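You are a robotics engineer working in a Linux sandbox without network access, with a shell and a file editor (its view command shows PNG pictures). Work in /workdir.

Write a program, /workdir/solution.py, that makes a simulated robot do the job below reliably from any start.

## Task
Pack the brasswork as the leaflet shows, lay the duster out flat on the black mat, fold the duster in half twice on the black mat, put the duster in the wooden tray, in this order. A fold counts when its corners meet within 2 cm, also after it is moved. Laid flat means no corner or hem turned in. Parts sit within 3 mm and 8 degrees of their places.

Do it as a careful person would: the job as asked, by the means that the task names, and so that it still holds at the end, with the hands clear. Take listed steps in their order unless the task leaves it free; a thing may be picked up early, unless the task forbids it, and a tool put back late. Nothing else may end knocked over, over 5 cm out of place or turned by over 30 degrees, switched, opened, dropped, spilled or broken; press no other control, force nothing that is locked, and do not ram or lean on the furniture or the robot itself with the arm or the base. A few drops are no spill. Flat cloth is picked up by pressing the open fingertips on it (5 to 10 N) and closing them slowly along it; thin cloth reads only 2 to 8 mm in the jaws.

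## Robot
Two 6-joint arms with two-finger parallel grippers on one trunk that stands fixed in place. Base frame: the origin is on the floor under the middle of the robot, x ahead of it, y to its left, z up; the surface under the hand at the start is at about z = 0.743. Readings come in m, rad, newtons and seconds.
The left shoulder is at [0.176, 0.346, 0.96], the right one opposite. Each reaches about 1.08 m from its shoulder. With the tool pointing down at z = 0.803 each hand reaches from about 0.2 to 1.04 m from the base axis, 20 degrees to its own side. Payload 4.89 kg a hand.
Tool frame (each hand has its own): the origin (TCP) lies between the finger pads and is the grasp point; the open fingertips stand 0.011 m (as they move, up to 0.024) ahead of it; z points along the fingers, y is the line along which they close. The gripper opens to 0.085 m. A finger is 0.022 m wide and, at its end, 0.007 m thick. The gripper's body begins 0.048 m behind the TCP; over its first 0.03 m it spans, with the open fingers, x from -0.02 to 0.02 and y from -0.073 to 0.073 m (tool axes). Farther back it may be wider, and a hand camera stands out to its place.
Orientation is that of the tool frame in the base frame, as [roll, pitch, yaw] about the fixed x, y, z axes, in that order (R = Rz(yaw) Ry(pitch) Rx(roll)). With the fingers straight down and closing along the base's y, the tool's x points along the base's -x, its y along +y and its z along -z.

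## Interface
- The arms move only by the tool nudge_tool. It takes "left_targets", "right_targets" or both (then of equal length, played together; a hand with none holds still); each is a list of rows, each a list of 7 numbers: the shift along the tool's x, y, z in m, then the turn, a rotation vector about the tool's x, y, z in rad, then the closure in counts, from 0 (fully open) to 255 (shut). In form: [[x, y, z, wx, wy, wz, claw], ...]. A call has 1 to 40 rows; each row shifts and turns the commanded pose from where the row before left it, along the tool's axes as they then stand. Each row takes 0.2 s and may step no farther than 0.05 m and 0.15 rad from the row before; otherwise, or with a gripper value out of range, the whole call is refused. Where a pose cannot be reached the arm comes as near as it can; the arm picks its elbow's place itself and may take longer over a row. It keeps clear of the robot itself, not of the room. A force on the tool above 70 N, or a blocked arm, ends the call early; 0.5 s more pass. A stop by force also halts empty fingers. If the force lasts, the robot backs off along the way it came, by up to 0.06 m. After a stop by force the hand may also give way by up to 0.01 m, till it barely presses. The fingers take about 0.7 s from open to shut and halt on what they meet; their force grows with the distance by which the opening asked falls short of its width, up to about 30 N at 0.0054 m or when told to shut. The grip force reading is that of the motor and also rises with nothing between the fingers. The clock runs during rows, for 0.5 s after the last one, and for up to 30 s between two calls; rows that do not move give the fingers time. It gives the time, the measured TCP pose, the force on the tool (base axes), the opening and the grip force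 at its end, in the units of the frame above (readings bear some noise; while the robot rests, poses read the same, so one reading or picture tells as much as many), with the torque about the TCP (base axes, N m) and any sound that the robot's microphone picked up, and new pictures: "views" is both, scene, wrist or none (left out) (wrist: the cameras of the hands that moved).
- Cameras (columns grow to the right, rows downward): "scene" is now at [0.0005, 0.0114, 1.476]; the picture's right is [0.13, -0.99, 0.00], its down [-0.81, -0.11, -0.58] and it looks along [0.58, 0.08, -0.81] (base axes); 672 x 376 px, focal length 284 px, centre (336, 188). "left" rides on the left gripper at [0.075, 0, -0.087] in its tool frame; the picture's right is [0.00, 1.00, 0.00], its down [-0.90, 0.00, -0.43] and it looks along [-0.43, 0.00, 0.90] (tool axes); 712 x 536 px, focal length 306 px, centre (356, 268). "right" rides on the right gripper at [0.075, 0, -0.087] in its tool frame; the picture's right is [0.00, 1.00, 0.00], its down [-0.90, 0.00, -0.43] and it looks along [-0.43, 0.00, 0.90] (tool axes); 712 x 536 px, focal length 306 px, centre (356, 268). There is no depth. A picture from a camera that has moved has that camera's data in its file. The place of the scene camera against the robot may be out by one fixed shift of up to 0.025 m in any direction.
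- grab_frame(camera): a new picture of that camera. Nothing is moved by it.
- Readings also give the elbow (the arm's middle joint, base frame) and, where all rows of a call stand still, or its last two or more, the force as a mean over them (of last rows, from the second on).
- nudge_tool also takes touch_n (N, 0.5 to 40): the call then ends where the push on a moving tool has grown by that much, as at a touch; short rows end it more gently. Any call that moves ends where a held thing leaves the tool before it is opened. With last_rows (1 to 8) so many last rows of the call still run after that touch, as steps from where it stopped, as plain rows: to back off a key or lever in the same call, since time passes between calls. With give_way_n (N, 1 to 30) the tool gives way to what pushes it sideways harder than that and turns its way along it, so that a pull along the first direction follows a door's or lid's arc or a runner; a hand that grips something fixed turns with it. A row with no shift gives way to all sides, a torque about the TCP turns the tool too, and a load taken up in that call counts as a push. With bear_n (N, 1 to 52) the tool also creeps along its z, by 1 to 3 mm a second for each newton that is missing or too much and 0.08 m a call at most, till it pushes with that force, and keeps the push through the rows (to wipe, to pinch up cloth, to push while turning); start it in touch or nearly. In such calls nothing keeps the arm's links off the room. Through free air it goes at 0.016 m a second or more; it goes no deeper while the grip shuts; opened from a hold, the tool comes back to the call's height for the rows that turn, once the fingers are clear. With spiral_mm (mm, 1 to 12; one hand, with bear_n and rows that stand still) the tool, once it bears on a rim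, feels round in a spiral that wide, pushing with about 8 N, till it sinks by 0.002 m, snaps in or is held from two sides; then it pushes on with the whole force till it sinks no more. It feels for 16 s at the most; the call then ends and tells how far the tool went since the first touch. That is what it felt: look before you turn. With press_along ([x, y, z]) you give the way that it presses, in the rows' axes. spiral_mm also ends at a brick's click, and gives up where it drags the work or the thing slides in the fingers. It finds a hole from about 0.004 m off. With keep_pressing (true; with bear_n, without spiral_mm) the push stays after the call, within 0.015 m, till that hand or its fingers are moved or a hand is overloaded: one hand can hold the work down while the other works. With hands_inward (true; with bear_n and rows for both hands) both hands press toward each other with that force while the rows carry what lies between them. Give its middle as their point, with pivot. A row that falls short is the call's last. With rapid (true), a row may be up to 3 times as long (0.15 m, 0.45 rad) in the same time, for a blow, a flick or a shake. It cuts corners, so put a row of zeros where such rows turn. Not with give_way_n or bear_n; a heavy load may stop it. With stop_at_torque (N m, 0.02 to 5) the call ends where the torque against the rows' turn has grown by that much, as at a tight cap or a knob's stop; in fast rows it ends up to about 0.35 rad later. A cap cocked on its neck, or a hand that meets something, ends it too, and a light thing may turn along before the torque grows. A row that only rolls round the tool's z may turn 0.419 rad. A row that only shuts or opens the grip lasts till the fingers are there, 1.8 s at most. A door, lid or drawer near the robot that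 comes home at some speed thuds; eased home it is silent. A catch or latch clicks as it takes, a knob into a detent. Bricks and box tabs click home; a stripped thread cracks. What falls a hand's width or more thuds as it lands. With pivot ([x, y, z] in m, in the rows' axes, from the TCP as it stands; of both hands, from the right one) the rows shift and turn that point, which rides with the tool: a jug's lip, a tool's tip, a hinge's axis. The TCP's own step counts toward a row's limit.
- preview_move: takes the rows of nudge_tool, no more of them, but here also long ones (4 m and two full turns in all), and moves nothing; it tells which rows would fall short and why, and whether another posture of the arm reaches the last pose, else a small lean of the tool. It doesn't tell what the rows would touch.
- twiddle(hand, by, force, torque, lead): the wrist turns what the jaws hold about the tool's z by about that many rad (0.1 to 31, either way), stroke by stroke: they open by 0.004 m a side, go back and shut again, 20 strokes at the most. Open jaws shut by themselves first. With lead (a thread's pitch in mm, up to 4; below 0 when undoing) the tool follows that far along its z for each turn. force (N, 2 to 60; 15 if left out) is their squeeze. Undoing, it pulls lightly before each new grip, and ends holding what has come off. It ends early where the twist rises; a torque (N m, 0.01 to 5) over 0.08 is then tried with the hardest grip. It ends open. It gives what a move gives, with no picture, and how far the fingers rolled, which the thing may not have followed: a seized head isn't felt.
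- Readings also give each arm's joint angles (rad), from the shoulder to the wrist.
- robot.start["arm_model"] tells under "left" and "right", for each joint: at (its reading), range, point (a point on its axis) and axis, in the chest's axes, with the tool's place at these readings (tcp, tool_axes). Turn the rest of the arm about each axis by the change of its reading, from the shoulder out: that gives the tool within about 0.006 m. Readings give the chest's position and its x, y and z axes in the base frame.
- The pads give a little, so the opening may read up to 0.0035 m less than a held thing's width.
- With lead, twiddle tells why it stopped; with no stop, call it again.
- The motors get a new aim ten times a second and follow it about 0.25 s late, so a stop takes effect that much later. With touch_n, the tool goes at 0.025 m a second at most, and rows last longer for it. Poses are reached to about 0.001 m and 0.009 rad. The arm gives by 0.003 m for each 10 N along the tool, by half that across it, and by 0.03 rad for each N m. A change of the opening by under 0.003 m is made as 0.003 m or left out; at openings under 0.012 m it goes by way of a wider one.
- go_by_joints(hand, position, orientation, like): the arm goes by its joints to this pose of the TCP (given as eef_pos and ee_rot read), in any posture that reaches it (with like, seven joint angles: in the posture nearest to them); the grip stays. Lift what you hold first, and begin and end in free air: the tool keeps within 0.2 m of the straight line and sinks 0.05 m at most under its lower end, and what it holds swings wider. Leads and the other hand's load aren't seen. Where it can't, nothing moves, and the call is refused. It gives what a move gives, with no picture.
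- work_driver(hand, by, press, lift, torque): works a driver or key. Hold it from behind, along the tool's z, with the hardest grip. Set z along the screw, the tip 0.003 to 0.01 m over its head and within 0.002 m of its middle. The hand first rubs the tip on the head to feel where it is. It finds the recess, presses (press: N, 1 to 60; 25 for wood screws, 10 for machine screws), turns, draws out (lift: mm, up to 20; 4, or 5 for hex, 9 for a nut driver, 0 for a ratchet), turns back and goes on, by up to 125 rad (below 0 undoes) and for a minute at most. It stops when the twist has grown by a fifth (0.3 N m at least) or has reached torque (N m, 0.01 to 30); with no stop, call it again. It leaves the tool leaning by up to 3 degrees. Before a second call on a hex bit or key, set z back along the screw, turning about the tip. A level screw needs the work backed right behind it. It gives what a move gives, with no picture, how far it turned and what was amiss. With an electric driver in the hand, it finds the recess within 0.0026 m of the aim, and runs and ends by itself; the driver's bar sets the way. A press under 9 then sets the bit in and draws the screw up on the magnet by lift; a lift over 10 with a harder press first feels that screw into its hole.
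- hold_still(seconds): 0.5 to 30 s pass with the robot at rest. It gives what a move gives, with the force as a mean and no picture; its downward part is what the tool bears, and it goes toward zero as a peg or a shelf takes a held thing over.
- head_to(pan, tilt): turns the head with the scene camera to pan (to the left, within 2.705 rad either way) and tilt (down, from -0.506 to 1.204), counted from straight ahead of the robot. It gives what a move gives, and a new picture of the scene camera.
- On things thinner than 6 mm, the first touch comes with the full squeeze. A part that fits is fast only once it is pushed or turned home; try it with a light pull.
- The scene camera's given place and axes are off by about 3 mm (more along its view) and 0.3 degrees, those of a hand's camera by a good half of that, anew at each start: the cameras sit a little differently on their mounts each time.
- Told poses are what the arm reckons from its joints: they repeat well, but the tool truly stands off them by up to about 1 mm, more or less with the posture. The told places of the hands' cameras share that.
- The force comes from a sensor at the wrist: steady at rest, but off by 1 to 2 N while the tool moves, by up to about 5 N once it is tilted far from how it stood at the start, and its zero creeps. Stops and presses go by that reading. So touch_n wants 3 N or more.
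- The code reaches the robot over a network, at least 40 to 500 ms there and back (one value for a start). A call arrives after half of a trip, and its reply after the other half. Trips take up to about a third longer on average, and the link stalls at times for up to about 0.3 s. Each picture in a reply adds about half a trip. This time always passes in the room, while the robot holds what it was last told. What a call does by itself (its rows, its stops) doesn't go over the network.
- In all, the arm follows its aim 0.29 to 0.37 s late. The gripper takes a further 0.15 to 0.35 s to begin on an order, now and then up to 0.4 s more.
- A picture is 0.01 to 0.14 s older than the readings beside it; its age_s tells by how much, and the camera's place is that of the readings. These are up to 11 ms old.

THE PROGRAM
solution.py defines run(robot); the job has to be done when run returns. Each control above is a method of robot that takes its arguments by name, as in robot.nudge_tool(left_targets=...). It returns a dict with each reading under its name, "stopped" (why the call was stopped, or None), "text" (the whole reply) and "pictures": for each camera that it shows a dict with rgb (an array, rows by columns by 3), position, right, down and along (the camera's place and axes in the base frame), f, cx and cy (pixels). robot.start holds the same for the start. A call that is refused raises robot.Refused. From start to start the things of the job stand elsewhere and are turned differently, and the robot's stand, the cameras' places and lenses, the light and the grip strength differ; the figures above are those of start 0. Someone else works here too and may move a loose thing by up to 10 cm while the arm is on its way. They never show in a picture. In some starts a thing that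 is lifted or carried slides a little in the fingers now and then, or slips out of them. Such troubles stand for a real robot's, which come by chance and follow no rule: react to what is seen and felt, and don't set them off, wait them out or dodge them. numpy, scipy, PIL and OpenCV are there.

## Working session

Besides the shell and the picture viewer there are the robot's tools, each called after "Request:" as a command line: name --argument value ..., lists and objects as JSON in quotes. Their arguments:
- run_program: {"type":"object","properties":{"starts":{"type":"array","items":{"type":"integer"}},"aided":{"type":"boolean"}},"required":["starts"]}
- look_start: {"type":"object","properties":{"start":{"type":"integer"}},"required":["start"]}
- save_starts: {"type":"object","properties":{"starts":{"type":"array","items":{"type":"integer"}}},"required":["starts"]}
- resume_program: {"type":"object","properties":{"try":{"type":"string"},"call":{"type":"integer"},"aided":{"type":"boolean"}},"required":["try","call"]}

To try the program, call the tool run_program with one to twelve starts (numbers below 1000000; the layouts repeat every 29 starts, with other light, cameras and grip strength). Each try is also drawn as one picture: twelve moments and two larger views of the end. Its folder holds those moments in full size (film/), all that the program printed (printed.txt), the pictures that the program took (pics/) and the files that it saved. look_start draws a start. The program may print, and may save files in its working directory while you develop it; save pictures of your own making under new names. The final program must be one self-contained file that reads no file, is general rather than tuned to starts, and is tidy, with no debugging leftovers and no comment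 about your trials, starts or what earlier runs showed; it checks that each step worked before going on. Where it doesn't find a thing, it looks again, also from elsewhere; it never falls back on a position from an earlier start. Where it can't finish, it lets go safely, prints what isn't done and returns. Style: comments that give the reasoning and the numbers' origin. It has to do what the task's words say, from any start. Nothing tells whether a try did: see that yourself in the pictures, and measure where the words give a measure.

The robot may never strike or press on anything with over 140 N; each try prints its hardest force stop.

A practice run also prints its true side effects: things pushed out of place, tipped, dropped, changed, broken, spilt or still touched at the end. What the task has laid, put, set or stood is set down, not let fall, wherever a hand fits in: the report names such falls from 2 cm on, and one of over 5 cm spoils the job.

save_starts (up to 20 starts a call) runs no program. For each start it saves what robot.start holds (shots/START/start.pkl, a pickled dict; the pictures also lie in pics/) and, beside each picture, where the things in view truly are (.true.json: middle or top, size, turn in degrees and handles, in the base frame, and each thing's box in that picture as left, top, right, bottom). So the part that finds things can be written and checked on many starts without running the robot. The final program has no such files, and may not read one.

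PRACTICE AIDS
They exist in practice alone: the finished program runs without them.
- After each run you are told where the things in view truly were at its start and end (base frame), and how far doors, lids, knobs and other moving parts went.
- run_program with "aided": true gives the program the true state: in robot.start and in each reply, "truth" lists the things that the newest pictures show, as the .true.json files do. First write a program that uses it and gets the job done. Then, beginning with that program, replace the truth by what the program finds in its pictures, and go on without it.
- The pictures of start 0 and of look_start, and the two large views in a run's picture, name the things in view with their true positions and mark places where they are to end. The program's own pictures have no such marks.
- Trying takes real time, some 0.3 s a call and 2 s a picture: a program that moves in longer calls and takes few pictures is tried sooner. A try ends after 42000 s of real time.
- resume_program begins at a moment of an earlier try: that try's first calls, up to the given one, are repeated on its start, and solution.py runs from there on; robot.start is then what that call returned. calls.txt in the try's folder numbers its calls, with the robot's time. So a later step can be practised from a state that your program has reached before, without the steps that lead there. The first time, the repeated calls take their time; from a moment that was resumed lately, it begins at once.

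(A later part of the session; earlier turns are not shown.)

```bash
cd /workdir; cat src/b_see.py src/c_shapes.py
```

```text
# --------------------------------------------------------------------------------- the pictures

FINGER_ROW = 312  # below this row of a wrist picture the open fingers hide much


class Chart:
    """A level square grid about a point; rows run along x and columns along y."""

    def __init__(self, centre, half, cell):
        self.cell = cell
        self.size = 2 * int(half / cell) + 1
        self.origin = np.asarray(centre, float)[:2] - self.size // 2 * cell

    def place(self, row_column):
        return self.origin + np.asarray(row_column) * self.cell

    def index(self, xy):
        return (np.asarray(xy)[..., :2] - self.origin) / self.cell

    def points(self, z):
        xy = self.place(np.moveaxis(np.indices((self.size, self.size)), 0, -1))
        return np.dstack([xy, np.full(xy.shape[:2], z)])


class View:
    """A picture with its camera, and its colours as logarithms, which shade changes little."""

    BENCH_TINT = (-0.30, -0.20)  # log(R/G) and log(B/G) of the green bench under white light

    def __init__(self, picture, correction=0.0):
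        self.rgb = picture["rgb"]
        self.eye = np.array(picture["position"]) + correction
        self.axes = np.array([picture["right"], picture["down"], picture["along"]], float)
        self.focal = picture["f"]
        self.centre = np.array([picture["cx"], picture["cy"]], float)
        red, green, blue = np.moveaxis(np.log(self.rgb.astype(np.float32) + 8), -1, 0)
        self.red, self.blue, self.light = red - green, blue - green, green - np.log(140, dtype=np.float32)
        # The bench serves as the grey card against the camera's colour cast and exposure.
        bench = (self.red < -0.2) & (self.blue < -0.03) & (self.blue > -0.5) & (self.rgb[..., 1] > 50)
        if bench.sum() > 2000:
            self.red += self.BENCH_TINT[0] - np.median(self.red[bench])
            self.blue += self.BENCH_TINT[1] - np.median(self.blue[bench])
            self.light -= np.median(self.light[bench])
        self.warm = self.red - self.blue  # bench -0.1, grey 0, wood 0.3, copper 0.65, brass 0.5 to 1.5
        self.green = ramp(-self.red, 0.12, 0.22) * ramp(-self.blue, -0.05, 0.08) * (1 - ramp(self.warm, 0.1, 0.3))
        self.yellow = ramp(-self.blue, 0.3, 0.5) * ramp(self.red, -0.15, -0.05)

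    def project(self, points):
        """Pixel coordinates (column, row), with the first pixel's middle at 0.5."""
        local = (np.asarray(points) - self.eye) @ self.axes.T
        return self.centre + self.focal * local[..., :2] / np.maximum(local[..., 2:], 1e-3)

    def point(self, pixels, z):
        """Where the rays through these pixels meet the height z."""
        flat = (np.asarray(pixels, float) - self.centre) / self.focal
        rays = np.concatenate([flat, np.ones_like(flat[..., :1])], -1) @ self.axes
        return self.eye + rays * ((z - self.eye[2]) / np.minimum(rays[..., 2:], -1e-3))

    def shows(self, points):
        """Whether all these points are in the picture and clear of the wide open fingers."""
        column, row = self.project(points).T
        aside = np.abs(column - self.centre[0])
        return bool(np.all((row > 2) & (aside < self.centre[0] - 3) & (row < np.where(aside < 98, 460, FINGER_ROW))))

    def sample(self, image, points, outside=0.0):
        """The image's values at a two-dimensional array of points."""
        pixels = (self.project(points) - 0.5).astype(np.float32)
        return cv2.remap(image.astype(np.float32), pixels[..., 0], pixels[..., 1], cv2.INTER_LINEAR,
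                         borderMode=cv2.BORDER_CONSTANT, borderValue=outside)


def search(cost, start, steps, rounds=2):
    """Nelder-Mead from start, begun anew with smaller steps so that it doesn't stall on pixel edges."""
    best, steps = np.zeros(len(start)), np.asarray(steps, float)
    for size in 0.3 ** np.arange(rounds):
        simplex = best + size * np.vstack([np.zeros(len(start)), np.eye(len(start))])
        best = minimize(lambda v: cost(start + v * steps), best, method="Nelder-Mead",
                        options={"initial_simplex": simplex, "xatol": 0.15 * size, "fatol": np.inf}).x
    return start + best * steps


# --------------------------------------------------------------- finding the brasswork by its shape
# A thing is a list of convex pieces, each of one stuff. It is found by painting it into the
# picture and moving it till the painted stuffs agree best with the colours there.

ANY, BRASS, COPPER, GREY, WOOD, HOLE, BENCH, DARK, BROWN = range(9)
RING = toward(np.linspace(0, 2 * np.pi, 24, endpoint=False)).T
SQUARE = np.array([[1, 1], [-1, 1], [-1, -1], [1, -1]])


def piece(stuff, section, *levels):
    """A cross-section scaled through (height, size) levels, in millimetres; it rests on its first level."""
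    points = np.vstack([np.c_[section * size, np.full(len(section), height)] for height, size in levels])
    return stuff, points / 1000, UP, levels[0][0] / 1000


def lens(stuff, radius, back, front):
    """A disc on the lamp's +x face, 32 mm up."""
    points = np.vstack([np.c_[np.full(len(RING), x), RING * radius + [0, 32]] for x in (back, front)])
    return stuff, points / 1000, np.array([1.0, 0.0, 0.0]), back / 1000


@dataclass(eq=False)
class Kind:
    name: str
    pieces: list
    height: float
    radius: float  # of the circle round its widest place
    width: float   # where the jaws take it
    tips: float    # the fingertips' height over its foot, so that they stay over the block's top


# Profiles measured in close-ups from the wrist camera; the origin is the middle of the foot.
# They begin 1 or 2 mm up, because the lowest rim mirrors the bench and doesn't show as metal.
LAMP = Kind("engine lamp", [
    piece(BRASS, SQUARE, (2, 15.8), (44, 15.8)), lens(BRASS, 11.5, 16, 19), lens(GREY, 7.5, 19, 19),
    piece(BRASS, RING, (44, 10), (57, 9)), piece(COPPER, RING, (57, 12.2), (59, 12), (63, 8.5), (66, 2))],
    height=0.066, radius=0.023, width=0.032, tips=0.025)
VALVE = Kind("safety valve", [
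    piece(COPPER, RING, (1, 18.6), (7.5, 18.6)), piece(COPPER, RING, (7.5, 10), (39, 9.3)),
    piece(BRASS, RING, (39, 9.3), (56, 15.5), (58, 15.5)), piece(GREY, RING, (58, 11.2))],
    height=0.058, radius=0.019, width=0.031, tips=0.036)
CUP = Kind("grease cup", [
    piece(BRASS, RING, (2, 13), (28, 13)), piece(COPPER, RING, (28, 14.3), (34.5, 14.3))],
    height=0.036, radius=0.015, width=0.029, tips=0.021)
WHISTLE = Kind("whistle", [
    piece(BRASS, RING, (2, 10), (17, 10), (21, 9)), piece(BRASS, RING, (21, 5), (30, 5)),
    piece(BRASS, RING, (30, 9), (66.5, 9)), piece(BRASS, RING, (66.5, 3), (73.5, 3), (75, 1.5))],
    height=0.075, radius=0.010, width=0.018, tips=0.040)

# The leaflet's steps in their order: the kind, the socket's place in the block and its half width
# (mm; x runs from the row of small round sockets to the lamps' row). The lenses face the round row.
PACKING = [(LAMP, (28, 60), 17), (LAMP, (28, -60), 17), (VALVE, (28, 0), 20),
           (CUP, (-30, 60), 14), (CUP, (-30, -60), 14), (WHISTLE, (-30, 0), 11)]
BLOCK_HALF = np.array([0.060, 0.095])
BLOCK_TOP = 0.764
SOCKET_DEPTH = 0.016
BLOCK = Kind("carrying block", [
    piece(ANY, SQUARE * BLOCK_HALF, (0, 1000), (24, 1000)), piece(WOOD, SQUARE * BLOCK_HALF, (24, 995))]
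    + [piece(HOLE, (SQUARE if kind is LAMP else RING) * half + place, (24, 1)) for kind, place, half in PACKING],
    height=0.024, radius=0.113, width=0.12, tips=0.0)
MAT_HALF = np.array([0.210, 0.280])
MAT = Kind("black mat", [piece(DARK, SQUARE * MAT_HALF, (3, 1000))], height=0.003, radius=0.35, width=0.42, tips=0.0)
TRAY_HALF = np.array([0.125, 0.125])
TRAY = Kind("wooden tray", [piece(BROWN, SQUARE * TRAY_HALF, (0, 1000), (28, 1000))],
            height=0.028, radius=0.177, width=0.25, tips=0.0)


@dataclass(eq=False)
class Thing:
    kind: Kind
    foot: np.ndarray
    rotation: Rotation
    match: float = 0.0  # how well the picture agreed with it, from -1 to 1

    @property
    def yaw(self):
        return bearing(self.rotation.apply([1, 0, 0]))

    @property
    def middle(self):
        return self.foot + self.rotation.apply(UP * self.kind.height / 2)

    def moved(self, shift, turn=(0, 0, 0)):
        """Shifted, and turned about its foot."""
        return Thing(self.kind, self.foot + shift, Rotation.from_rotvec(turn) * self.rotation)

    def outlines(self, view):
        """(stuff, pixels) of its pieces, the hidden ones first."""
        matrix = self.rotation.as_matrix()
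        eye = (view.eye - self.foot) @ matrix
        order = []
        for stuff, points, normal, level in self.kind.pieces:
            order.insert(len(order) if eye @ normal > level else 0,
                         (stuff, view.project(points @ matrix.T + self.foot)))
        return order


def paint(view, things, image, corner=0.0, zoom=1, only=None):
    """Paints the things' stuffs (or only this one value) into a window of the picture."""
    for thing in things:
        for stuff, pixels in thing.outlines(view):
            sixteenths = np.round(np.clip((pixels - corner) * zoom - 0.5, -5000, 5000) * 16).astype(np.int32)
            cv2.fillConvexPoly(image, cv2.convexHull(sixteenths), stuff if only is None else only, cv2.LINE_8, 4)
    return image


def silhouette(view, things, grow=0):
    mask = paint(view, things, np.zeros(view.light.shape, np.uint8), only=1)
    return cv2.dilate(mask, np.ones((2 * grow + 1,) * 2, np.uint8)) > 0


def evidence(view, block=None):
    """For each stuff, how well each pixel agrees with it, from -1 to 1."""
    glare = ramp(view.light, 0.25, 0.45)
    metal = np.maximum(ramp(view.warm, 0.1, 0.5), glare * ramp(view.warm, 0.0, 0.2))
    coppery = ramp(view.red / np.maximum(view.warm, 0.1), 0.24, 0.40)  # brass to 0.27, copper from 0.37
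    # A top that mirrors the light burns out and loses its hue; unlike the floor, it is a small island.
    burnt = ramp(view.rgb[..., 0], 205, 230) * ramp(view.rgb[..., 1], 180, 205) * (1 - ramp(view.warm, 0.45, 0.7))
    _, islands, stats, _ = cv2.connectedComponentsWithStats(((view.light > 0.2) & (view.green < 0.5)).astype(np.uint8))
    burnt *= (stats[:, cv2.CC_STAT_AREA] < (0.05 * view.focal / (view.eye[2] - BLOCK_TOP)) ** 2)[islands]
    metal = np.maximum(metal, burnt)
    brass, copper = np.maximum(1 - 0.6 * coppery, 0.9 * burnt), np.maximum(0.4 + 0.6 * coppery, 0.9 * burnt)
    if block is not None:  # in front of the brown block a thing has to be yellow or bright to count
        plain = np.maximum(ramp(-view.blue, 0.35, 0.55) * (1 - coppery), ramp(view.warm, 0.4, 0.6) * ramp(view.light, -0.3, 0))
        metal = np.where(silhouette(view, [block], 1), plain, metal)
    grey = 1 - ramp(np.hypot(view.red, view.blue), 0.1, 0.3)
    hole = ramp(-(view.light + view.red), 0.4, 0.8) * (1 - view.green)  # little red: blue felt or dark wall
    wood = np.maximum(ramp(view.warm, 0.02, 0.15), glare) * (1 - hole) * (1 - view.green)
    dark, brown = grey * (1 - ramp(view.light, 0.05, 0.3)), ramp(view.red, 0.0, 0.1) * (1 - glare)
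    shares = [np.full_like(metal, 0.5), metal * brass, metal * copper, grey, wood, hole]
    # The duster may lie over the bench, the mat and the tray: where it does, nothing is known of them.
    shares += [share + view.yellow * (0.5 - share) for share in (view.green, dark, brown)]
    return 2 * np.array(shares, np.float32) - 1


class Matcher:
    """Scores things against one window of a picture, enlarged for sub-pixel edges."""

    def __init__(self, view, layers, thing, margin, zoom):
        pixels = np.vstack([pixels for _, pixels in thing.outlines(view)])
        margin = margin * view.focal / np.linalg.norm(thing.middle - view.eye)
        size = np.array(layers.shape[:0:-1])
        self.corner = np.clip(pixels.min(0) - margin, 0, size - 2).astype(int)
        end = np.clip(pixels.max(0) + margin, self.corner + 2, size).astype(int)
        window = layers[:, self.corner[1]:end[1], self.corner[0]:end[0]]
        self.layers = np.array([cv2.resize(layer, None, fx=zoom, fy=zoom) for layer in window])
        self.view, self.zoom = view, zoom

    def score(self, *things):
        """The summed agreement, and the area that it was summed over, in pixels."""
        stuffs = paint(self.view, things, np.zeros(self.layers.shape[1:], np.uint8), self.corner, self.zoom).ravel()
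        painted = np.flatnonzero(stuffs)
        total = self.layers.reshape(len(self.layers), -1)[stuffs[painted], painted].sum()
        return total / self.zoom ** 2, len(painted) / self.zoom ** 2

    def fit(self, thing, shifts, turns=(), rounds=2, carried=lambda thing: []):
        """Moves the thing along these steps and about these turns to its best place: (score, thing)."""
        ways = np.array([[*shift, 0, 0, 0] for shift in shifts] + [[0, 0, 0, *turn] for turn in turns])

        def placed(amounts):
            return thing.moved(*np.split(amounts @ ways, 2))

        def cost(amounts):
            other = placed(amounts)
            return -self.score(other, *carried(other))[0]
        best = placed(search(cost, np.zeros(len(ways)), np.ones(len(ways)), rounds))
        total, area = self.score(best, *carried(best))
        best.match = total / max(area, 1)
        return total, best


LEVEL = np.eye(3)[:2]


def seat(block, index):
    """The part of this step of the leaflet, as it sits in the block."""
    kind, place, _ = PACKING[index]
    foot = block.foot + block.rotation.apply(at(np.array(place) / 1000, BLOCK.height - SOCKET_DEPTH))
    return Thing(kind, foot, block.rotation * spin(np.pi))


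def find_flat(view, kind, yaws):
    """The block, the mat or the tray anywhere in the picture, by its top in a border of bench; or None."""
    layers = evidence(view)
    layers[DARK, FINGER_ROW:] = 0  # the fingers are as dark as the mat
    chart = Chart(view.point([view.centre[0], FINGER_ROW / 2], BENCH_Z), 0.7, 0.003 + kind.radius / 100)
    pattern = Chart((0, 0), kind.radius + 0.03, chart.cell)
    points = chart.points(BENCH_Z + kind.height)
    plans = {stuff: view.sample(layers[stuff], points) for stuff in {BENCH, *(p[0] for p in kind.pieces)} - {ANY}}
    best = (-np.inf, None)
    for yaw in yaws:
        stuffs = np.zeros((pattern.size,) * 2, np.uint8)
        for stuff, corners, _, _ in kind.pieces:
            cells = np.round(pattern.index(spin(yaw).apply(corners))[:, ::-1]).astype(np.int32)
            cv2.fillConvexPoly(stuffs, cv2.convexHull(cells), stuff)
        away = cv2.distanceTransform((stuffs == 0).astype(np.uint8), cv2.DIST_L2, 3) * chart.cell
        stuffs[(away > 0.005) & (away < 0.022)] = BENCH
        score = sum(cv2.matchTemplate(plan, (stuffs == stuff).astype(np.float32), cv2.TM_CCORR) for stuff, plan in plans.items())
        peak = np.unravel_index(score.argmax(), score.shape)
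        if score[peak] > best[0]:
            best = (score[peak], Thing(kind, at(chart.place(np.array(peak) + pattern.size // 2), BENCH_Z), spin(yaw)))
    matcher = Matcher(view, layers, best[1], 0.02, 1)
    turns = (0, np.pi) if kind is BLOCK else (0,)
    _, thing = max((matcher.fit(best[1].moved(0, UP * turn), 0.004 * LEVEL, [0.04 * UP]) for turn in turns),
                   key=lambda fit: fit[0])
    return thing if thing.match > 0.45 else None


def find_block(view):
    return find_flat(view, BLOCK, np.radians(np.arange(-180, 180, 10)))


def fit_part(view, layers, guess, step, zoom, any_yaw=False):
    """The standing part near the guess: (score, part). A lamp's lens is tried on all four faces."""
    matcher = Matcher(view, layers, guess, 0.006 + 3 * step, zoom)
    if guess.kind is not LAMP:
        return matcher.fit(guess, step * LEVEL)
    turns = np.radians([0, 30, 60]) if any_yaw else [0]
    _, box = max((matcher.fit(guess.moved(0, UP * turn), step * LEVEL, [0.15 * UP], rounds=1) for turn in turns),
                 key=lambda fit: fit[0])
    return max((matcher.fit(box.moved(0, UP * quarter * np.pi / 2), 0.001 * LEVEL, [0.04 * UP]) for quarter in range(4)),
               key=lambda fit: fit[0])


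def find_parts(view, block, packed):
    """The loose parts in the picture: each patch of metal on the bench is explained by the best shape."""
    layers = evidence(view, block)
    known = silhouette(view, packed, 2)
    layers[:, known] = np.minimum(layers[:, known], 0)
    # A seed is metal with bench round it: that leaves out the leaflet's drawings, the tray and the duster.
    size = view.focal * 0.012 / (view.eye[2] - BENCH_Z)
    benchy = cv2.blur(view.green, (int(7 * size),) * 2) > 0.2
    seeds = (np.maximum(layers[BRASS], layers[COPPER]) > 0.3) & benchy
    seeds[FINGER_ROW:] = False
    parts = []
    for _ in range(14):
        density = cv2.GaussianBlur(seeds.astype(np.float32), (0, 0), size / 2)
        row, column = np.unravel_index(density.argmax(), density.shape)
        if density[row, column] < 0.45:
            break
        fits = [fit_part(view, layers, Thing(kind, at(view.point([column, row], BENCH_Z + share * kind.height), BENCH_Z),
                                             spin(0)), 0.004, 2, any_yaw=True)
                for kind in (LAMP, VALVE, CUP, WHISTLE) for share in (0.25, 0.8)]
        _, part = max(fits, key=lambda fit: fit[0])
        seeds = cv2.circle(seeds.astype(np.uint8), (int(column), int(row)), int(size), 0, -1) > 0
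        border = silhouette(view, [part], 6) & ~silhouette(view, [part], 2)
        whole = not (border[[0, -1]].any() or border[:, [0, -1]].any())
        if part.match > 0.5 and whole and view.green[border].mean() > 0.3:
            parts.append(part)
            known = silhouette(view, [part], 1)
            layers[:, known] = np.minimum(layers[:, known], 0)
            seeds &= ~silhouette(view, [part], 3)
    return parts
```

```bash
cd /workdir; cat src/d_brass.py src/e_outline.py
```

```text
# ----------------------------------------------------------------------- packing the brasswork

CLEAR_Z = 0.865  # with the TCP this high the fingertips pass over every part, loose or packed
SURVEY_Z = 1.09  # from here one picture takes in the block and the parts, and the hand clears the leaflet
LOOKOUTS = [(0.55, 0.50), (0.68, 0.45), (0.45, 0.55), (0.60, 0.25), (0.60, 0.70), (0.60, 0.05)]


def finger_room(part, yaw, others):
    """The least distance from the open fingers, round this part, to the other parts."""
    half = part.kind.width / 2 + 0.007
    # (half width, from, to along the closing line, height over the tips): the pads, then the knuckles.
    boxes = [(0.011, half, half + 0.013, 0.0), (0.020, 0.0, half + 0.035, 0.032)]
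    room = 0.02
    for other in others:
        x, y, _ = np.abs(spin(-yaw).apply(other.foot - part.foot))
        for width, near, far, over in boxes:
            if other.foot[2] + other.kind.height > part.foot[2] + part.kind.tips + over - 0.003:
                distance = np.hypot(max(x - width, 0), max(near - y, y - far, 0))
                room = min(room, distance - other.kind.radius)
    return room


class Packer:
    """The left hand puts the six parts into the block, in the leaflet's order."""

    def __init__(self, arms):
        self.arms = arms
        self.block = None
        self.loose = []
        self.filled = set()
        self.surveys = 0

    def packed(self, block=None):
        return [seat(block or self.block, index) for index in sorted(self.filled)]

    def pack(self):
        self.locate_block()
        self.calibrate()
        for _ in range(4 * len(PACKING)):
            todo = [index for index in range(len(PACKING)) if index not in self.filled]
            if not todo:
                self.inspect()
                if len(self.filled) == len(PACKING):
                    return
                continue
            held = self.pick(PACKING[todo[0]][0])
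            if held is not None and self.insert(held, todo[0]):
                self.filled.add(todo[0])
        raise Trouble("the parts would not all go into the block")

    # Looking

    def look_from(self, xy, yaw=0.0):
        self.arms.claw[LEFT] = 0
        self.arms.travel(LEFT, at(xy, SURVEY_Z), down(yaw, -0.25), CLEAR_Z, rest=1)
        return self.arms.look(LEFT)

    def locate_block(self):
        for xy in LOOKOUTS:
            self.block = find_block(self.look_from(xy))
            if self.block is not None:
                return
        raise Trouble("the carrying block is not to be seen")

    def refit_block(self, view, hidden=(), depth=False):
        """The block near its known place in this picture; with depth, also along the line of sight."""
        layers = evidence(view)
        layers[:, silhouette(view, hidden, 3)] = 0
        steps = np.vstack([LEVEL, unit(self.block.middle - view.eye)]) if depth else LEVEL
        return Matcher(view, layers, self.block, 0.012, 2).fit(self.block, 0.002 * steps, [0.01 * UP], carried=self.packed)[1]

    def calibrate(self):
        """Finds how the camera is off on its mount. The sockets leave a millimetre of play, the camera
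        may be out by two; but its error turns with the wrist, and the block stays where it is."""
        for _ in range(3):
            sums, seen, blocks = [], [], []
            self.arms.camera_error[LEFT] = np.zeros(3)
            for yaw in (-1.5, 0.0, 1.5):
                # With the TCP 45 mm past the block's middle, no finger hides a socket.
                self.arms.travel(LEFT, at(self.block.foot[:2] + 0.045 * toward(yaw), 0.875), down(yaw), CLEAR_Z, rest=2)
                blocks.append(self.refit_block(self.arms.look(LEFT), depth=True))
                sums.append(np.c_[np.eye(3)[:, :2], -self.arms.rotation(LEFT).as_matrix()])
                seen.append(blocks[-1].foot - BENCH_Z * UP)
            answer = np.linalg.lstsq(np.vstack(sums), np.hstack(seen), rcond=None)[0]
            misfit = np.abs(np.vstack(sums) @ answer - np.hstack(seen)).max()
            if misfit < 0.0015 and min(block.match for block in blocks) > 0.7:
                self.arms.camera_error[LEFT] = answer[2:]
                self.block = Thing(BLOCK, at(answer, BENCH_Z), Rotation.concatenate([b.rotation for b in blocks]).mean())
                return
            self.locate_block()
        raise Trouble("the carrying block could not be measured")

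    def survey(self):
        """Looks for the loose parts, from another side each time: glare and hidden places change with it."""
        offsets = [(0.0, 0.06), (-0.06, 0.0), (0.07, 0.12), (0.0, -0.15), (-0.05, 0.18), (0.12, -0.05)]
        view = self.look_from(self.block.foot[:2] + offsets[self.surveys % len(offsets)])
        self.surveys += 1
        if self.refit_block(view).match < 0.5:
            self.block = find_block(view) or self.block
        self.loose = find_parts(view, self.block, self.packed())

    def inspect(self):
        """Strikes from the list of filled sockets each one whose part isn't seen sitting in it."""
        doubted = set(self.filled)
        for side in (0.0, 0.5, -0.5):
            yaw = self.block.yaw + side
            self.arms.claw[LEFT] = 0
            self.arms.travel(LEFT, at(self.block.foot[:2] + 0.03 * toward(yaw), 0.93), down(yaw), CLEAR_Z, rest=2)
            view = self.arms.look(LEFT)
            self.block = self.refit_block(view)
            layers = evidence(view, self.block)
            for index in sorted(doubted):
                wanted = seat(self.block, index)
                _, part = fit_part(view, layers, wanted, 0.002, 2)
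                turned = part.kind is LAMP and abs(wrap(part.yaw - wanted.yaw)) > np.radians(8)
                if part.match > 0.3 and np.linalg.norm(part.foot - wanted.foot) < 0.003 and not turned:
                    doubted.discard(index)
            if not doubted:
                break
        self.filled -= doubted

    # Picking

    def grasp_yaw(self, part):
        if part.kind is LAMP:  # by its plain sides, the lens toward the camera
            return reachable_yaw(LEFT, part.foot, part.yaw + np.pi)
        others = [other for other in self.loose if other is not part] + self.packed()
        return max(self.block.yaw + np.linspace(-np.pi / 2, np.pi / 2, 25),
                   key=lambda yaw: finger_room(part, yaw, others) - 0.003 * abs(yaw - self.block.yaw))

    def close_look(self, part):
        """Stands the hand over the part, ready to grasp, and measures the part from there; or None."""
        self.arms.claw[LEFT] = closure(part.kind.width + 0.014)
        for _ in range(4):
            yaw = self.grasp_yaw(part)
            self.arms.travel(LEFT, at(part.foot, 0.85), down(yaw), CLEAR_Z, rest=2)
            view = self.arms.look(LEFT)
            layers = evidence(view, self.block)
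            _, seen = max((fit_part(view, layers, Thing(kind, part.foot, part.rotation), 0.003, 3)
                           for kind in (LAMP, VALVE, CUP, WHISTLE)), key=lambda fit: fit[0])
            if seen.kind is not part.kind or seen.match < 0.55:
                return None
            moved = np.linalg.norm(seen.foot - part.foot)
            part.foot, part.rotation = seen.foot, seen.rotation
            if moved < 0.008 and abs(wrap(self.grasp_yaw(part) - yaw)) < 0.3:
                return part
        return None

    def pick(self, kind):
        """Takes a part of this kind; returns it in the tool's frame, or None if that failed."""
        arms = self.arms
        for _ in range(7):
            choice = [part for part in self.loose if part.kind is kind]
            if choice:
                break
            self.survey()
        else:
            raise Trouble(f"no loose {kind.name} is to be seen")
        part = max(choice, key=lambda p: finger_room(p, self.grasp_yaw(p), [o for o in self.loose if o is not p]))
        if self.close_look(part) is None:
            self.loose = []
            return None
        rotation = down(self.grasp_yaw(part))
        grasp = part.foot + (kind.tips + tip_length(kind.width)) * UP
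        arms.go(LEFT, grasp + (kind.height - kind.tips + 0.008) * UP, rotation)
        if arms.go(LEFT, grasp, rotation, step=0.01, rest=1, touch_n=8) is None:
            arms.grip([LEFT], kind.width - 0.003, rows=3)
            arms.grip([LEFT], 0.0)
            if abs(arms.gap(LEFT) - kind.width + 0.001) < 0.004:
                self.loose.remove(part)
                return self.in_tool(self.centred(part))
        self.let_go(kind)
        self.loose = []
        return None

    def centred(self, part):
        """The part as the closing jaws have left it: midway between them, a lamp square to them."""
        rotation = self.arms.rotation(LEFT)
        across = rotation.apply([0, 1, 0])
        pads = part.foot + (part.kind.tips + 0.012) * UP
        foot = part.foot - across * ((pads - self.arms.position(LEFT)) @ across)
        return Thing(part.kind, foot, spin(bearing(rotation.apply([1, 0, 0]))))

    def in_tool(self, part):
        back = self.arms.rotation(LEFT).inv()
        return Thing(part.kind, back.apply(part.foot - self.arms.position(LEFT)), back * part.rotation)

    def in_room(self, held):
        rotation = self.arms.rotation(LEFT)
        return Thing(held.kind, self.arms.position(LEFT) + rotation.apply(held.foot), rotation * held.rotation)

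    def let_go(self, kind):
        self.arms.grip([LEFT], kind.width + 0.010, rows=2)
        self.arms.go(LEFT, at(self.arms.position(LEFT), CLEAR_Z), step=0.03)

    # Inserting

    def pose_for(self, held, foot, rotation):
        """The tool's pose that gives the held part this one."""
        tool = rotation * held.rotation.inv()
        return foot - tool.apply(held.foot), tool

    def carry_height(self, start, end):
        """The lowest level for the foot that clears the block and every part near the straight way."""
        height = BLOCK_TOP + 0.022  # from here the camera still sees the socket under the part
        way = (end - start.foot)[:2]
        for other in self.loose + self.packed():
            offset = (other.foot - start.foot)[:2]
            nearest = np.clip(offset @ way / max(way @ way, 1e-9), 0, 1) * way
            passing = np.linalg.norm(offset - nearest) - other.kind.radius
            top = other.foot[2] + other.kind.height + 0.008
            if passing < start.kind.radius + 0.008:
                height = max(height, top)
            elif passing < start.kind.width / 2 + 0.040:  # only the fingers sweep so far
                height = max(height, top - start.kind.tips)
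        return height

    def held_look(self, view, held):
        """The held part as the picture shows it; it may have slid or swung between the pads."""
        part = self.in_room(held)
        x, y, z = self.arms.rotation(LEFT).as_matrix().T
        matcher = Matcher(view, evidence(view, self.block), part, 0.02, 2)
        return matcher.fit(part, [0.002 * x, 0.003 * unit(part.middle - view.eye)], [0.04 * y])[1]

    def insert(self, held, index):
        arms = self.arms
        target = seat(self.block, index)
        part = self.in_room(held)
        height = self.carry_height(part, target.foot)
        hover = self.pose_for(held, at(target.foot, BLOCK_TOP + 0.022), target.rotation)
        arms.go(LEFT, arms.position(LEFT) + (height - part.foot[2]) * UP, step=0.025)
        arms.travel(LEFT, *hover, hover[0][2] + height - BLOCK_TOP - 0.022, step=0.035, rest=2)
        view = arms.look(LEFT)
        seen = self.held_look(view, held)
        block = self.refit_block(view, [seen])
        rim = at(target.foot, BLOCK_TOP + 0.003)
        arms.go(LEFT, *self.pose_for(held, rim, target.rotation), step=0.01, rest=2)
        for _ in range(3):
            miss = (rim - self.in_room(held).foot) * [1, 1, 0]
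            if np.linalg.norm(miss) < 0.0003:
                break
            arms.shift({LEFT: miss}, rest=1)
        arms.shift({LEFT: -(SOCKET_DEPTH + 0.012) * UP}, step=0.004, touch_n=5)
        if self.in_room(held).foot[2] > BLOCK_TOP - 0.006:
            arms.grip([LEFT], 0.0, rows=3, bear_n=8, spiral_mm=4)
        seated = self.in_room(held).foot[2] < BLOCK_TOP - 0.006
        self.let_go(held.kind)
        return seated



# ------------------------------------------------------------------------- seeing the duster

SIDE = 0.38          # of the open duster
CLOTH_Z = MAT_Z + 0.002
NEAR_LEFT, NEAR_RIGHT, FAR_RIGHT, FAR_LEFT = range(4)
DIAGONALS = np.array([[-1, 1], [-1, -1], [1, -1], [1, 1]])


def turned(xy, angle):
    return np.asarray(xy) @ spin(angle).as_matrix()[:2, :2].T


def beyond(thing, half, xy):
    """How far points lie outside a rectangular thing, seen from above; negative inside it."""
    return (np.abs(turned(xy - thing.foot[:2], -thing.yaw)) - half).max(-1)


class Outline:
    """The largest patch of yellow in a picture, as it lies on the bench."""

    def __init__(self, view):
        self.view = view
        self.chart = Chart(view.point([view.centre[0], FINGER_ROW / 2], CLOTH_Z), 0.6, 0.0015)
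        red, green, blue = np.moveaxis(view.rgb.astype(np.float32), -1, 0)
        yellow = (np.minimum(red, green) - blue) * (cv2.dilate(view.yellow, np.ones((3, 3))) > 0.5)
        plan = view.sample(cv2.GaussianBlur(yellow, (0, 0), 0.7), self.chart.points(CLOTH_Z))
        # A blurred edge lies where the colour is half as strong as within.
        level = 0.5 * np.median(plan[plan > 40]) if (plan > 40).any() else np.inf
        mask = cv2.morphologyEx((plan > level).astype(np.uint8), cv2.MORPH_OPEN, np.ones((3, 3)))
        contours, _ = cv2.findContours(mask, cv2.RETR_EXTERNAL, cv2.CHAIN_APPROX_NONE)
        contour = max(contours, key=cv2.contourArea, default=np.zeros((1, 1, 2), np.int32))
        self.mask = cv2.drawContours(np.zeros_like(mask), [contour], -1, 1, -1)
        self.area = self.mask.sum() * self.chart.cell ** 2
        self.points = self.chart.place(contour[:, 0, ::-1])
        self.whole = view.shows(np.c_[self.points, np.full(len(self.points), CLOTH_Z)])
        rough = wrap(np.radians(cv2.minAreaRect(self.points.astype(np.float32))[2]), np.pi / 2)
        self.corners = np.array([self.corner(unit(way)) for way in turned(DIAGONALS, rough)])
        self.centre = self.corners.mean(0)
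        near_left, near_right, far_right, far_left = self.corners
        across = near_left + far_left - near_right - far_right
        self.yaw = bearing(far_left + far_right - near_left - near_right + [across[1], -across[0]])

    def corner(self, way):
        """The outline's tip in this direction; blur has rounded about 2 mm off it."""
        reach = self.points @ way
        tip = self.points[reach > reach.max() - 0.002].mean(0)
        return tip + way * (reach.max() + 0.002 - tip @ way)

    def edge(self, through, way):
        """Where the line through this point, going this way, last leaves the duster."""
        offset = self.points - through
        aside = np.abs(offset @ [-way[1], way[0]])
        return through + way * (offset @ way)[aside <= max(aside.min(), 0.004)].max()

    def depth(self, points):
        """How far inside the outline these points lie."""
        contour = self.points.astype(np.float32)
        return np.array([cv2.pointPolygonTest(contour, (float(x), float(y)), True) for x, y in points])
```

```bash
cd /workdir; cat dev/harness.py dev/cl.py dev/e5.py dev/e2.py dev/mock.py dev/rel.py dev/build.sh dev/pk.py; ls runs | tail -30; du -sh runs; df -h /workdir
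```

```text
# ---- development harness (not part of the final program)
import sys, traceback, pickle, functools
np.set_printoptions(suppress=True, precision=4, linewidth=220)
TRUTH = {'now': None}
class Spy:
    def __init__(s, robot):
        s._r = robot; s.start = robot.start; s.Refused = robot.Refused; s.n = 0; TRUTH['now'] = robot.start.get('truth')
    def __getattr__(s, name):
        f = getattr(s._r, name)
        def call(**kw):
            r = f(**kw); s.n += 1
            if r.get('truth') is not None: TRUTH['now'] = r['truth']
            o = {k: v for k, v in kw.items() if not k.endswith('_targets')}
            line = '  #%d %s %s' % (s.n, name, o or '')
            for h in ('left', 'right'):
                if h + '_targets' in kw and h + '_eef_pos' in r:
                    line += ' %s[%d] %s F%s gap %.4f' % (h[0].upper(), len(kw[h + '_targets']), np.array(r[h + '_eef_pos']), r[h + '_contact_force'], r[h + '_finger_gap'])
            if 'time' in r: line += ' t=%.1f' % r['time']
            if r.get('stopped'): line += ' STOP: ' + r['stopped'][:110]
            tx = r.get('text', '')
            if name == 'preview_move': line += ' PREVIEW ' + repr({k: v for k, v in r.items() if k not in ('truth',)})[:0] + r['text'][:150]; tx = ''
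            for key in ('short', 'sound', 'heard', 'spiral', 'felt', 'thud'):
                for ln in tx.split('\n'):
                    if key in ln and 'STOP' not in line: line += ' NOTE: ' + ln[:200]; break
            print(line)
            return r
        return call
def true(name): return [t for t in (TRUTH['now'] or []) if t['name'] == name]
def fmt(v):
    if isinstance(v, Thing):
        s = '%s %s yaw %.3f m %.2f' % (v.kind.name, v.foot, v.yaw, v.match)
        up = v.rotation.apply(UP)
        if abs(up[2]) < 0.9999: s += ' up %s' % up
        T = [dict(t, centre=t.get('centre', t.get('top'))) for t in true(v.kind.name)]
        if T and v.foot[2] > 0.5:
            t = min(T, key=lambda t: np.linalg.norm(np.array(t['centre']) - v.middle))
            s += ' (err mm %s tilt %s yaw %s)' % (np.round((v.middle + (v.rotation.apply([0.0015, 0, 0]) if v.kind is LAMP else 0) - t['centre']) * 1000, 1), t.get('tilt'), t.get('yaw'))
        return s
    if isinstance(v, (list, tuple)): return '[' + '; '.join(fmt(x) for x in v) + ']'
    if isinstance(v, np.ndarray) and v.size > 30: return '<%s>' % (v.shape,)
    if isinstance(v, float): return '%.4f' % v
    return repr(v)[:300] if not isinstance(v, np.ndarray) else str(v).replace('\n', '')
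def watch(owner, *names, after=None):
    for name in names:
        f = getattr(owner, name) if owner is not None else globals()[name]
        def wrapper(*a, _f=f, _n=name, **k):
            r = _f(*a, **k); print(_n.upper(), fmt(r), after(*a) if after else ''); return r
        if owner is None: globals()[name] = wrapper
        else: setattr(owner, name, wrapper)
def logged(main):
    def run(robot):
        old = sys.stdout; sys.stdout = open('log.txt', 'w', buffering=1)
        try: main(Spy(robot))
        except Exception: traceback.print_exc(file=sys.stdout); print('CRASH', sys.exc_info()[1], file=old)
        finally:
            if robot.start.get('truth') is not None: robot.head_to(pan=2.6, tilt=-0.4)  # shortens the report
            sys.stdout.close(); sys.stdout = old
    return run
watch(None, 'find_block', 'find_parts')
watch(Packer, 'refit_block', 'close_look', 'held_look', 'pick', 'carry_height')
watch(Packer, 'calibrate', after=lambda s: (s.arms.camera_error[LEFT], fmt(s.block)))
watch(Packer, 'inspect', after=lambda s: s.filled)
watch(Packer, 'insert', after=lambda s, h, i: [(t['centre'], t['yaw'], t['tilt']) for t in true(h.kind.name)])
LAYOUTS = np.array([[0.629, -0.112, 0.891, -0.583], [0.682, -0.125, 1.02, -0.545], [0.67, -0.223, 0.964, -0.677], [0.705, -0.227, 1.088, -0.612], [0.533, -0.141, 0.921, -0.507], [0.63, -0.171, 1.027, -0.516], [0.542, -0.159, 0.946, -0.509], [0.678, -0.157, 1.016, -0.578], [0.607, -0.258, 1.045, -0.565], [0.501, -0.133, 0.878, -0.511], [0.63, -0.224, 1.047, -0.571], [0.739, -0.169, 0.979, -0.643], [0.609, -0.121, 0.961, -0.526], [0.689, -0.176, 1.036, -0.591], [0.556, -0.121, 0.971, -0.464], [0.579, -0.204, 1.041, -0.461], [0.702, -0.192, 0.934, -0.681], [0.598, -0.153, 1.027, -0.467], [0.634, -0.157, 0.967, -0.575],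 [0.676, -0.209, 1.114, -0.53], [0.643, -0.254, 1.057, -0.587], [0.565, -0.169, 0.906, -0.585], [0.652, -0.131, 1.044, -0.505], [0.718, -0.172, 1.054, -0.584], [0.725, -0.16, 1.064, -0.581], [0.596, -0.236, 1.001, -0.585], [0.481, -0.262, 0.965, -0.47], [0.637, -0.159, 1.074, -0.469], [0.708, -0.167, 0.923, -0.641]])

def layout():
    C = np.array(true('duster')[0]['own_corners'])
    return int(np.linalg.norm(LAYOUTS - np.r_[C[0, :2], C[2, :2]], axis=1).argmin())
def corners(tag=''):
    d = true('duster')
    if d:
        C = np.array(d[0]['own_corners']); D = np.linalg.norm(C[:, None] - C[None], axis=2) * 1000
        s = ' '.join(str(np.round(c * 1000).astype(int).tolist()) for c in C) + ' top %s open %s' % (d[0]['top_z'], d[0]['lies_open'])
        if d[0]['lies_open'] < 0.7: s += ' MISS 03:%.0f 12:%.0f' % (D[0, 3], D[1, 2])
        if d[0]['lies_open'] < 0.4: s += ' 01:%.0f 23:%.0f max %.0f' % (D[0, 1], D[2, 3], D.max())
        print('DUSTER', tag, s.replace(', ', ',')); return C
SHOT = [0]
_look = Arms.look
def look(self, hand):
    v = _look(self, hand)
    if SHOT[0] >= 0 and getattr(self, 'save', False):
        SHOT[0] += 1; pickle.dump(dict(pic=dict(rgb=v.rgb, position=v.eye, right=v.axes[0], down=v.axes[1], along=v.axes[2], f=v.focal, cx=v.centre[0], cy=v.centre[1]), truth=TRUTH['now']), open('v%02d.pkl' % SHOT[0], 'wb'))
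    return v
Arms.look = look
_see = Duster.see
def see(self, *a, **k):
    o = _see(self, *a, **k)
    print('SEE v%02d' % SHOT[0], ' '.join(str(np.round(c * 1000).astype(int).tolist()) for c in o.corners).replace(', ', ','), 'area %.3f yaw %.2f' % (o.area / SIDE ** 2, o.yaw)); corners(); return o
Duster.see = see
_slide = Duster.slide
def slide(self, tracks, *a, **k):
    print('SLIDE', {h[0]: (np.round(t[0], 3).tolist(), np.round(t[-1], 3).tolist()) for h, t in tracks.items()}, a, k)
    r = _slide(self, tracks, *a, **k); print('SLID', r, {h[0]: np.round(self.arms.rotation(h).apply([0, 0, -1]), 2).tolist() for h in tracks}); return r
Duster.slide = slide
_send = Arms.send
def send(self, rows, **o):
    r = _send(self, rows, **o)
    return r
Arms.send = send
watch(Duster, 'locate', 'take', 'fold', 'stow')
def peek(self, holds, tag):
    for h in holds: self.arms.look(h.hand)
    corners(tag + ' v%02d' % SHOT[0])
Duster.peek = peek

@logged
def run(robot):
    n = layout()
    V = {1: dict(along=(0.045, 0.045)), 2: dict(along=(0.06, 0.06)), 4: dict(along=(0.08, 0.08)), 6: dict(along=(0.045, 0.045), iron=0, carry=0.06),
         7: dict(along=(0.06, 0.06), iron=0, carry=0.06), 10: dict(along=(0.1, 0.08), carry=0.06), 24: dict(along=(0.045, 0.045), tab=(0.031, 0.038, 0.045)),
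         15: dict(along=(0.06, 0.06), tab=(0.031, 0.038, 0.045)), 20: dict(along=(0.08, 0.075), tab=(0.031, 0.038, 0.045)), 23: dict(along=(0.06, 0.06), lean=0.4, carry=0.11),
         26: dict(along=(0.018, 0.018), tab=(0.031, 0.038, 0.045)), 16: dict(along=(0.07, 0.06), lean=-0.3, carry=0.11)}
    P.update(V[n])
    print('layout', n, V[n])
    arms = Arms(robot)
    arms.save = True
    d = Duster(arms)
    arms.go(RIGHT, [0.55, -0.35, 1.0], down())
    d.mat = d.locate(LEFT, MAT, MAT_HALF, [(0.6, 0.05)])
    d.tray = d.locate(RIGHT, TRAY, TRAY_HALF, [d.mat.foot[:2] + [-0.05, -0.42]])
    o = d.lay_flat(d.mat.foot[:2] + [0.22, -0.4])
    print('FLAT')
    o.corners = corners()[:, :2]
    if not d.fold(o, {RIGHT: (FAR_RIGHT, NEAR_RIGHT), LEFT: (FAR_LEFT, NEAR_LEFT)}, 1): return
    o = d.see(o.centre - [0.095, 0], 0.17)
    print('FOLD1')
    if not d.fold(o, {RIGHT: (NEAR_RIGHT, NEAR_LEFT), LEFT: (FAR_RIGHT, FAR_LEFT)}, 2): return
    o = d.see(o.centre + [0, 0.095], 0.14)
    print('FOLD2')
    d.stow(o)
    o = d.see(d.tray.foot[:2], 0.14)
    print('DONE')
@logged
def run(robot):
    Packer(Arms(robot)).pack()
    print('DONE')
"""Kinematic stand-in with flat-shaded pictures: catches plain errors before a real try."""
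import sys,os,pickle,json,glob,numpy as np,cv2
sys.path.insert(0,'/workdir'); os.makedirs('/tmp/mock',exist_ok=True); os.chdir('/tmp/mock')
import solution as S
from scipy.spatial.transform import Rotation as R
n=int(sys.argv[1]); st=pickle.load(open(f'/workdir/shots/{n}/start.pkl','rb')); T={}
for f in sorted(glob.glob(f'/workdir/shots/{n}/pics/*.true.json')):
    d=json.load(open(f)); d=d if isinstance(d,list) else d.get('things',d)
    for t in d: T[t['name']]=t
m=np.array(T['black mat']['top']); tr=np.array((T.get('wooden tray') or {'centre':T['brass tray']['top']})['centre'])
class Robot:
    class Refused(Exception): pass
    def __init__(s):
        s.start=dict(st,truth=list(T.values())); s.s={k:v for k,v in s.start.items() if k!='pictures'}; s.cloth=np.array(T['duster']['own_corners'])[:,:2]; s.stage=0; s.s['text']=''
    def nudge_tool(s,**k):
        for h in('left','right'):
            rows=k.get(h+'_targets')
            if rows is None: continue
            assert 1<=len(rows)<=40
            p=np.array(s.s[h+'_eef_pos']); r=R.from_euler('xyz',s.s[h+'_ee_rot'])
            for w in rows:
                assert np.linalg.norm(w[:3])<=0.05 and np.linalg.norm(w[3:6])<=0.15 and 0<=w[6]<=255,w
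                p=p+r.apply(w[:3]); r=r*R.from_rotvec(w[3:6])
                if S.spare_reach(h,p,r)<0: print('REACH',h,p)
            s.s.update({h+'_eef_pos':p.tolist(),h+'_ee_rot':r.as_euler('xyz').tolist(),h+'_finger_gap':max(0.085*(1-w[6]/255),0.003),h+'_mean force':[0,0,0]})
        s.s['time']+=0.2*len(rows or k.get('left_targets'))+0.8; s.s['stopped']=None
        return dict(s.s,pictures={})
    def preview_move(s,**k): return dict(text='ok')
    def head_to(s,**k): return {}
    def grab_frame(s,camera):
        p=np.array(s.s[camera+'_eef_pos']); r=R.from_euler('xyz',s.s[camera+'_ee_rot'])
        pic=dict(position=p+r.apply([.075,0,-.087]),right=r.apply([0,1,0]),down=r.apply([-.903,0,-.43]),along=r.apply([-.43,0,.903]),f=306.,cx=356,cy=268,rgb=np.full((536,712,3),(82,115,92),np.uint8))
        v=S.View(pic); im=pic['rgb']
        def poly(xy,z,c): cv2.fillConvexPoly(im,np.round(v.project(np.c_[xy,np.full(len(xy),z)])*16-8).astype(np.int32),c,cv2.LINE_AA,4)
        poly(m[:2]+S.SQUARE*S.MAT_HALF,.743,(88,88,92)); poly(tr[:2]+S.SQUARE*.125,.755,(120,85,75))
        b=S.Thing(S.BLOCK,np.r_[m[:2]+[.035,.395],.74],S.spin(0)); l=S.paint(v,[b],np.zeros((536,712),np.uint8)); im[l==S.WOOD]=(130,95,85); im[l==S.HOLE]=(20,30,70)
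        poly(s.cloth,.745,(230,190,40)); return dict(pictures={camera:pic},truth=list(dict(T,duster=dict(T['duster'],own_corners=np.c_[s.cloth,np.full(4,.744)].tolist())).values()))
rb=Robot(); c=m[:2]+[0,-.045]
def after(name,f):
    g=getattr(S.Duster,name)
    def w(*a,**k): r=g(*a,**k); f(); return r
    setattr(S.Duster,name,w)
def setc(x): rb.cloth=x
def tow(self,o,*g,_t=S.Duster.tow):
    r=_t(self,o,*g); setc(r+S.DIAGONALS*.19); return r
S.Duster.tow=tow
def fo(): rb.stage+=1; setc(c+[-.095,0]+S.DIAGONALS*[.09,.19] if rb.stage==1 else c+[-.095,.095]+S.DIAGONALS*.09)
after('fold',fo); after('stow',lambda:setc(tr[:2]+S.DIAGONALS*.09))
S.run(rb); os.system("grep -E 'REACH|Error|Trouble|line|DONE' log.txt | tail -8 | cut -c1-200; grep -o 't=[0-9.]*' log.txt | tail -1")
"""corner offsets relative to corner 0 (and 2 relative to 1 after the first fold), per stage"""
import sys,re,numpy as np
for D in sys.argv[1:]:
    L=open(D+'/log.txt').read().split('\n'); out=[]; last=None; head=''
    f=lambda v:'(%d,%d,%d)'%tuple(v)
    for l in L:
        if l.startswith('layout'): head=l.replace("'",'')
        if l.startswith('DUSTER'): last=np.array([eval(x) for x in re.findall(r'\[[-\d,]+\]',l)])
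        if l.startswith('FOLD1'): out.append('F1 c3%s c2%s'%(f(last[3]-last[0]),f(last[2]-last[1])))
        if l.startswith(('FOLD2','DONE')): out.append(l[:5]+' '+' '.join(f(last[k]-last[0]) for k in (1,2,3))+' z0 %d'%last[0,2])
        if l.startswith(('TAKE F','FOLD F')) or 'Trouble' in l: out.append(l[:40])
    print(D[5:],head[7:],'\n    ',' | '.join(out))
#!/bin/bash
# build.sh [experiment file]
cd /workdir
if [ -z "$1" ]; then cat src/*.py > solution.py; else cat src/*.py dev/harness.py "$@" > solution.py; fi
python -c "import ast;ast.parse(open('solution.py').read())" && python -c "import solution" && date
import sys,pickle,numpy as np
from PIL import Image, ImageDraw
out=sys.argv[1]; cols=int(sys.argv[2]); sc=float(sys.argv[3]); crop=eval(sys.argv[4]); fs=sys.argv[5:]
ims=[]
for f in fs:
    d=pickle.load(open(f,'rb')); i=Image.fromarray(d['pic']['rgb']).rotate(180)
    if crop: i=i.crop(crop)
    i=i.resize((int(i.size[0]*sc),int(i.size[1]*sc)),Image.LANCZOS); ImageDraw.Draw(i).text((3,3),f[9:],fill=(255,0,255)); ims.append(i)
w,h=ims[0].size
M=Image.new('RGB',(w*cols,h*((len(ims)+cols-1)//cols)))
for k,i in enumerate(ims): M.paste(i,(w*(k%cols),h*(k//cols)))
M.save(out)
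018_start23
018_start26
018_start28
018_start3
018_start5
018_start8
019_start0
019_start11
019_start15
019_start18
019_start19
019_start20
019_start22
019_start23
019_start26
019_start3
019_start5
019_start9
020_start1
020_start10
020_start15
020_start16
020_start2
020_start20
020_start23
020_start24
020_start26
020_start4
020_start6
020_start7
3.1G	runs
Filesystem      Size  Used Avail Use% Mounted on
/dev/vda        252G  4.7G   77G   6% /
```

```bash
cd /workdir; python dev/rel.py runs/020_*; grep -E 'DUSTER|SEE|FOLD|TAKE' runs/020_start20/log.txt | tail -22 | cut -c1-200
```

```text
020_start1 1 {along: (0.045, 0.045)} 
     F1 c3(6,-5,9) c2(0,1,2) | FOLD2 (13,-11,16) (16,5,5) (6,-4,2) z0 744 | DONE (10,-17,-1) (13,-3,-2) (6,-10,-13) z0 762
020_start10 10 {along: (0.1, 0.08), carry: 0.06} 
     F1 c3(75,-46,11) c2(4,-1,1) | FOLD2 (8,-8,3) (9,3,1) (73,-38,2) z0 744 | DONE (11,-19,5) (14,-4,2) (78,-44,2) z0 746
020_start15 15 {along: (0.06, 0.06), tab: (0.031, 0.038, 0.045)} 
     F1 c3(-1,-11,5) c2(7,15,2) | FOLD2 (8,-13,7) (19,-3,3) (-1,-11,2) z0 744 | DONE (4,-27,-2) (19,-12,-7) (-1,-12,-9) z0 758
020_start16 16 {along: (0.07, 0.06), lean: -0.3, carry: 0.11} 
     F1 c3(3,-4,2) c2(-8,4,1) | FOLD2 (22,7,8) (14,12,0) (4,-4,2) z0 744 | DONE (29,-1,8) (19,12,5) (5,-7,2) z0 746
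020_start2 2 {along: (0.06, 0.06)} 
     F1 c3(7,-5,6) c2(2,2,2) | FOLD2 (14,-2,11) (24,8,0) (7,-5,2) z0 744 | DONE (20,-20,-1) (29,-3,-1) (5,-8,-5) z0 757
020_start20 20 {along: (0.08, 0.075), tab: (0.031, 0.038, 0.045)} 
     F1 c3(2,-7,2) c2(-4,3,1) | FOLD2 (13,-4,8) (5,11,3) (1,-4,2) z0 744 | DONE (14,-28,1) (7,-11,-2) (1,-11,-4) z0 753
020_start23 23 {along: (0.06, 0.06), lean: 0.4, carry: 0.11} 
     F1 c3(8,-5,5) c2(-3,2,1) | FOLD2 (24,-16,37) (7,11,4) (3,-15,3) z0 744 | DONE (14,2,14) (19,7,26) (4,-32,2) z0 746
020_start24 24 {along: (0.045, 0.045), tab: (0.031, 0.038, 0.045)} 
     F1 c3(20,-18,22) c2(-1,0,3) | FOLD2 (14,-36,6) (15,5,10) (10,-12,18) z0 744 | DONE (9,-36,-32) (16,-6,-5) (5,-17,-5) z0 784
020_start26 26 {along: (0.018, 0.018), tab: (0.031, 0.038, 0.045)} 
     F1 c3(-13,-14,11) c2(0,-7,9) | FOLD2 (97,-188,28) (-2,-14,12) (-11,-16,6) z0 744 | DONE (104,-190,21) (2,-11,-2) (-9,-8,-7) z0 761
020_start4 4 {along: (0.08, 0.08)} 
     F1 c3(4,-6,2) c2(0,2,2) | FOLD2 (55,-124,4) (4,1,3) (4,-6,2) z0 744 | DONE (-15,-31,-36) (3,-4,-23) (0,-8,-31) z0 785
020_start6 6 {along: (0.045, 0.045), iron: 0, carry: 0.06} 
     F1 c3(11,-7,12) c2(5,2,7) | FOLD2 (6,-1,11) (13,5,6) (9,-7,2) z0 744 | DONE (12,-16,13) (14,-3,8) (8,-13,2) z0 746
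020_start7 7 {along: (0.06, 0.06), iron: 0, carry: 0.06} 
     F1 c3(4,-5,16) c2(-7,3,1) | FOLD2 (108,-179,18) (23,8,5) (4,-6,13) z0 744 | DONE (89,-188,27) (24,-1,8) (2,-12,7) z0 746
DUSTER taken v09 [441,197,744] [447,-185,744] [824,-175,744] [817,187,744] top 0.759 open 0.97
DUSTER lifted v11 [441,197,744] [447,-185,744] [767,-125,790] [742,181,805] top 0.825 open 0.79
DUSTER carried v13 [441,197,744] [447,-185,744] [506,-176,758] [502,183,761] top 0.769 open 0.5 MISS 03:65 12:61
DUSTER open v15 [441,197,744] [447,-185,744] [442,-182,745] [504,179,756] top 0.761 open 0.51 MISS 03:67 12:6
DUSTER pressed v17 [441,197,744] [447,-185,744] [443,-182,745] [444,189,754] top 0.761 open 0.52 MISS 03:13 12:5
FOLD True 
SEE v18 [439,197] [440,-185] [635,-202] [626,193] area 0.512 yaw -0.01
DUSTER  [441,197,744] [447,-185,744] [443,-182,745] [443,190,746] top 0.761 open 0.52 MISS 03:8 12:5
FOLD1
TAKE True 
DUSTER taken v19 [441,192,744] [464,-181,757] [454,-186,764] [442,186,746] top 0.765 open 0.49 MISS 03:6 12:13
DUSTER lifted v20 [441,192,744] [467,-103,814] [452,-102,819] [442,186,746] top 0.824 open 0.41 MISS 03:6 12:16
DUSTER carried v21 [441,192,744] [467,132,768] [449,142,775] [442,186,746] top 0.783 open 0.25 MISS 03:6 12:22 01:70 23:53 max 70
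DUSTER open v22 [441,192,744] [454,187,755] [446,201,755] [442,188,746] top 0.782 open 0.25 MISS 03:5 12:16 01:18 23:16 max 18
DUSTER pressed v23 [441,192,744] [454,188,752] [446,203,746] [442,188,746] top 0.783 open 0.26 MISS 03:5 12:18 01:16 23:16 max 18
FOLD True 
SEE v24 [443,203] [429,9] [634,12] [626,186] area 0.255 yaw -0.03
DUSTER  [441,192,744] [454,188,752] [446,203,747] [442,188,746] top 0.783 open 0.26 MISS 03:5 12:18 01:16 23:16 max 18
FOLD2
TAKE True 
SEE v25 [480,-245] [480,-449] [683,-434] [668,-248] area 0.269 yaw 0.03
DUSTER  [478,-251,753] [492,-279,754] [485,-262,751] [479,-262,749] top 0.782 open 0.26 MISS 03:12 12:19 01:31 23:6 max 31
```

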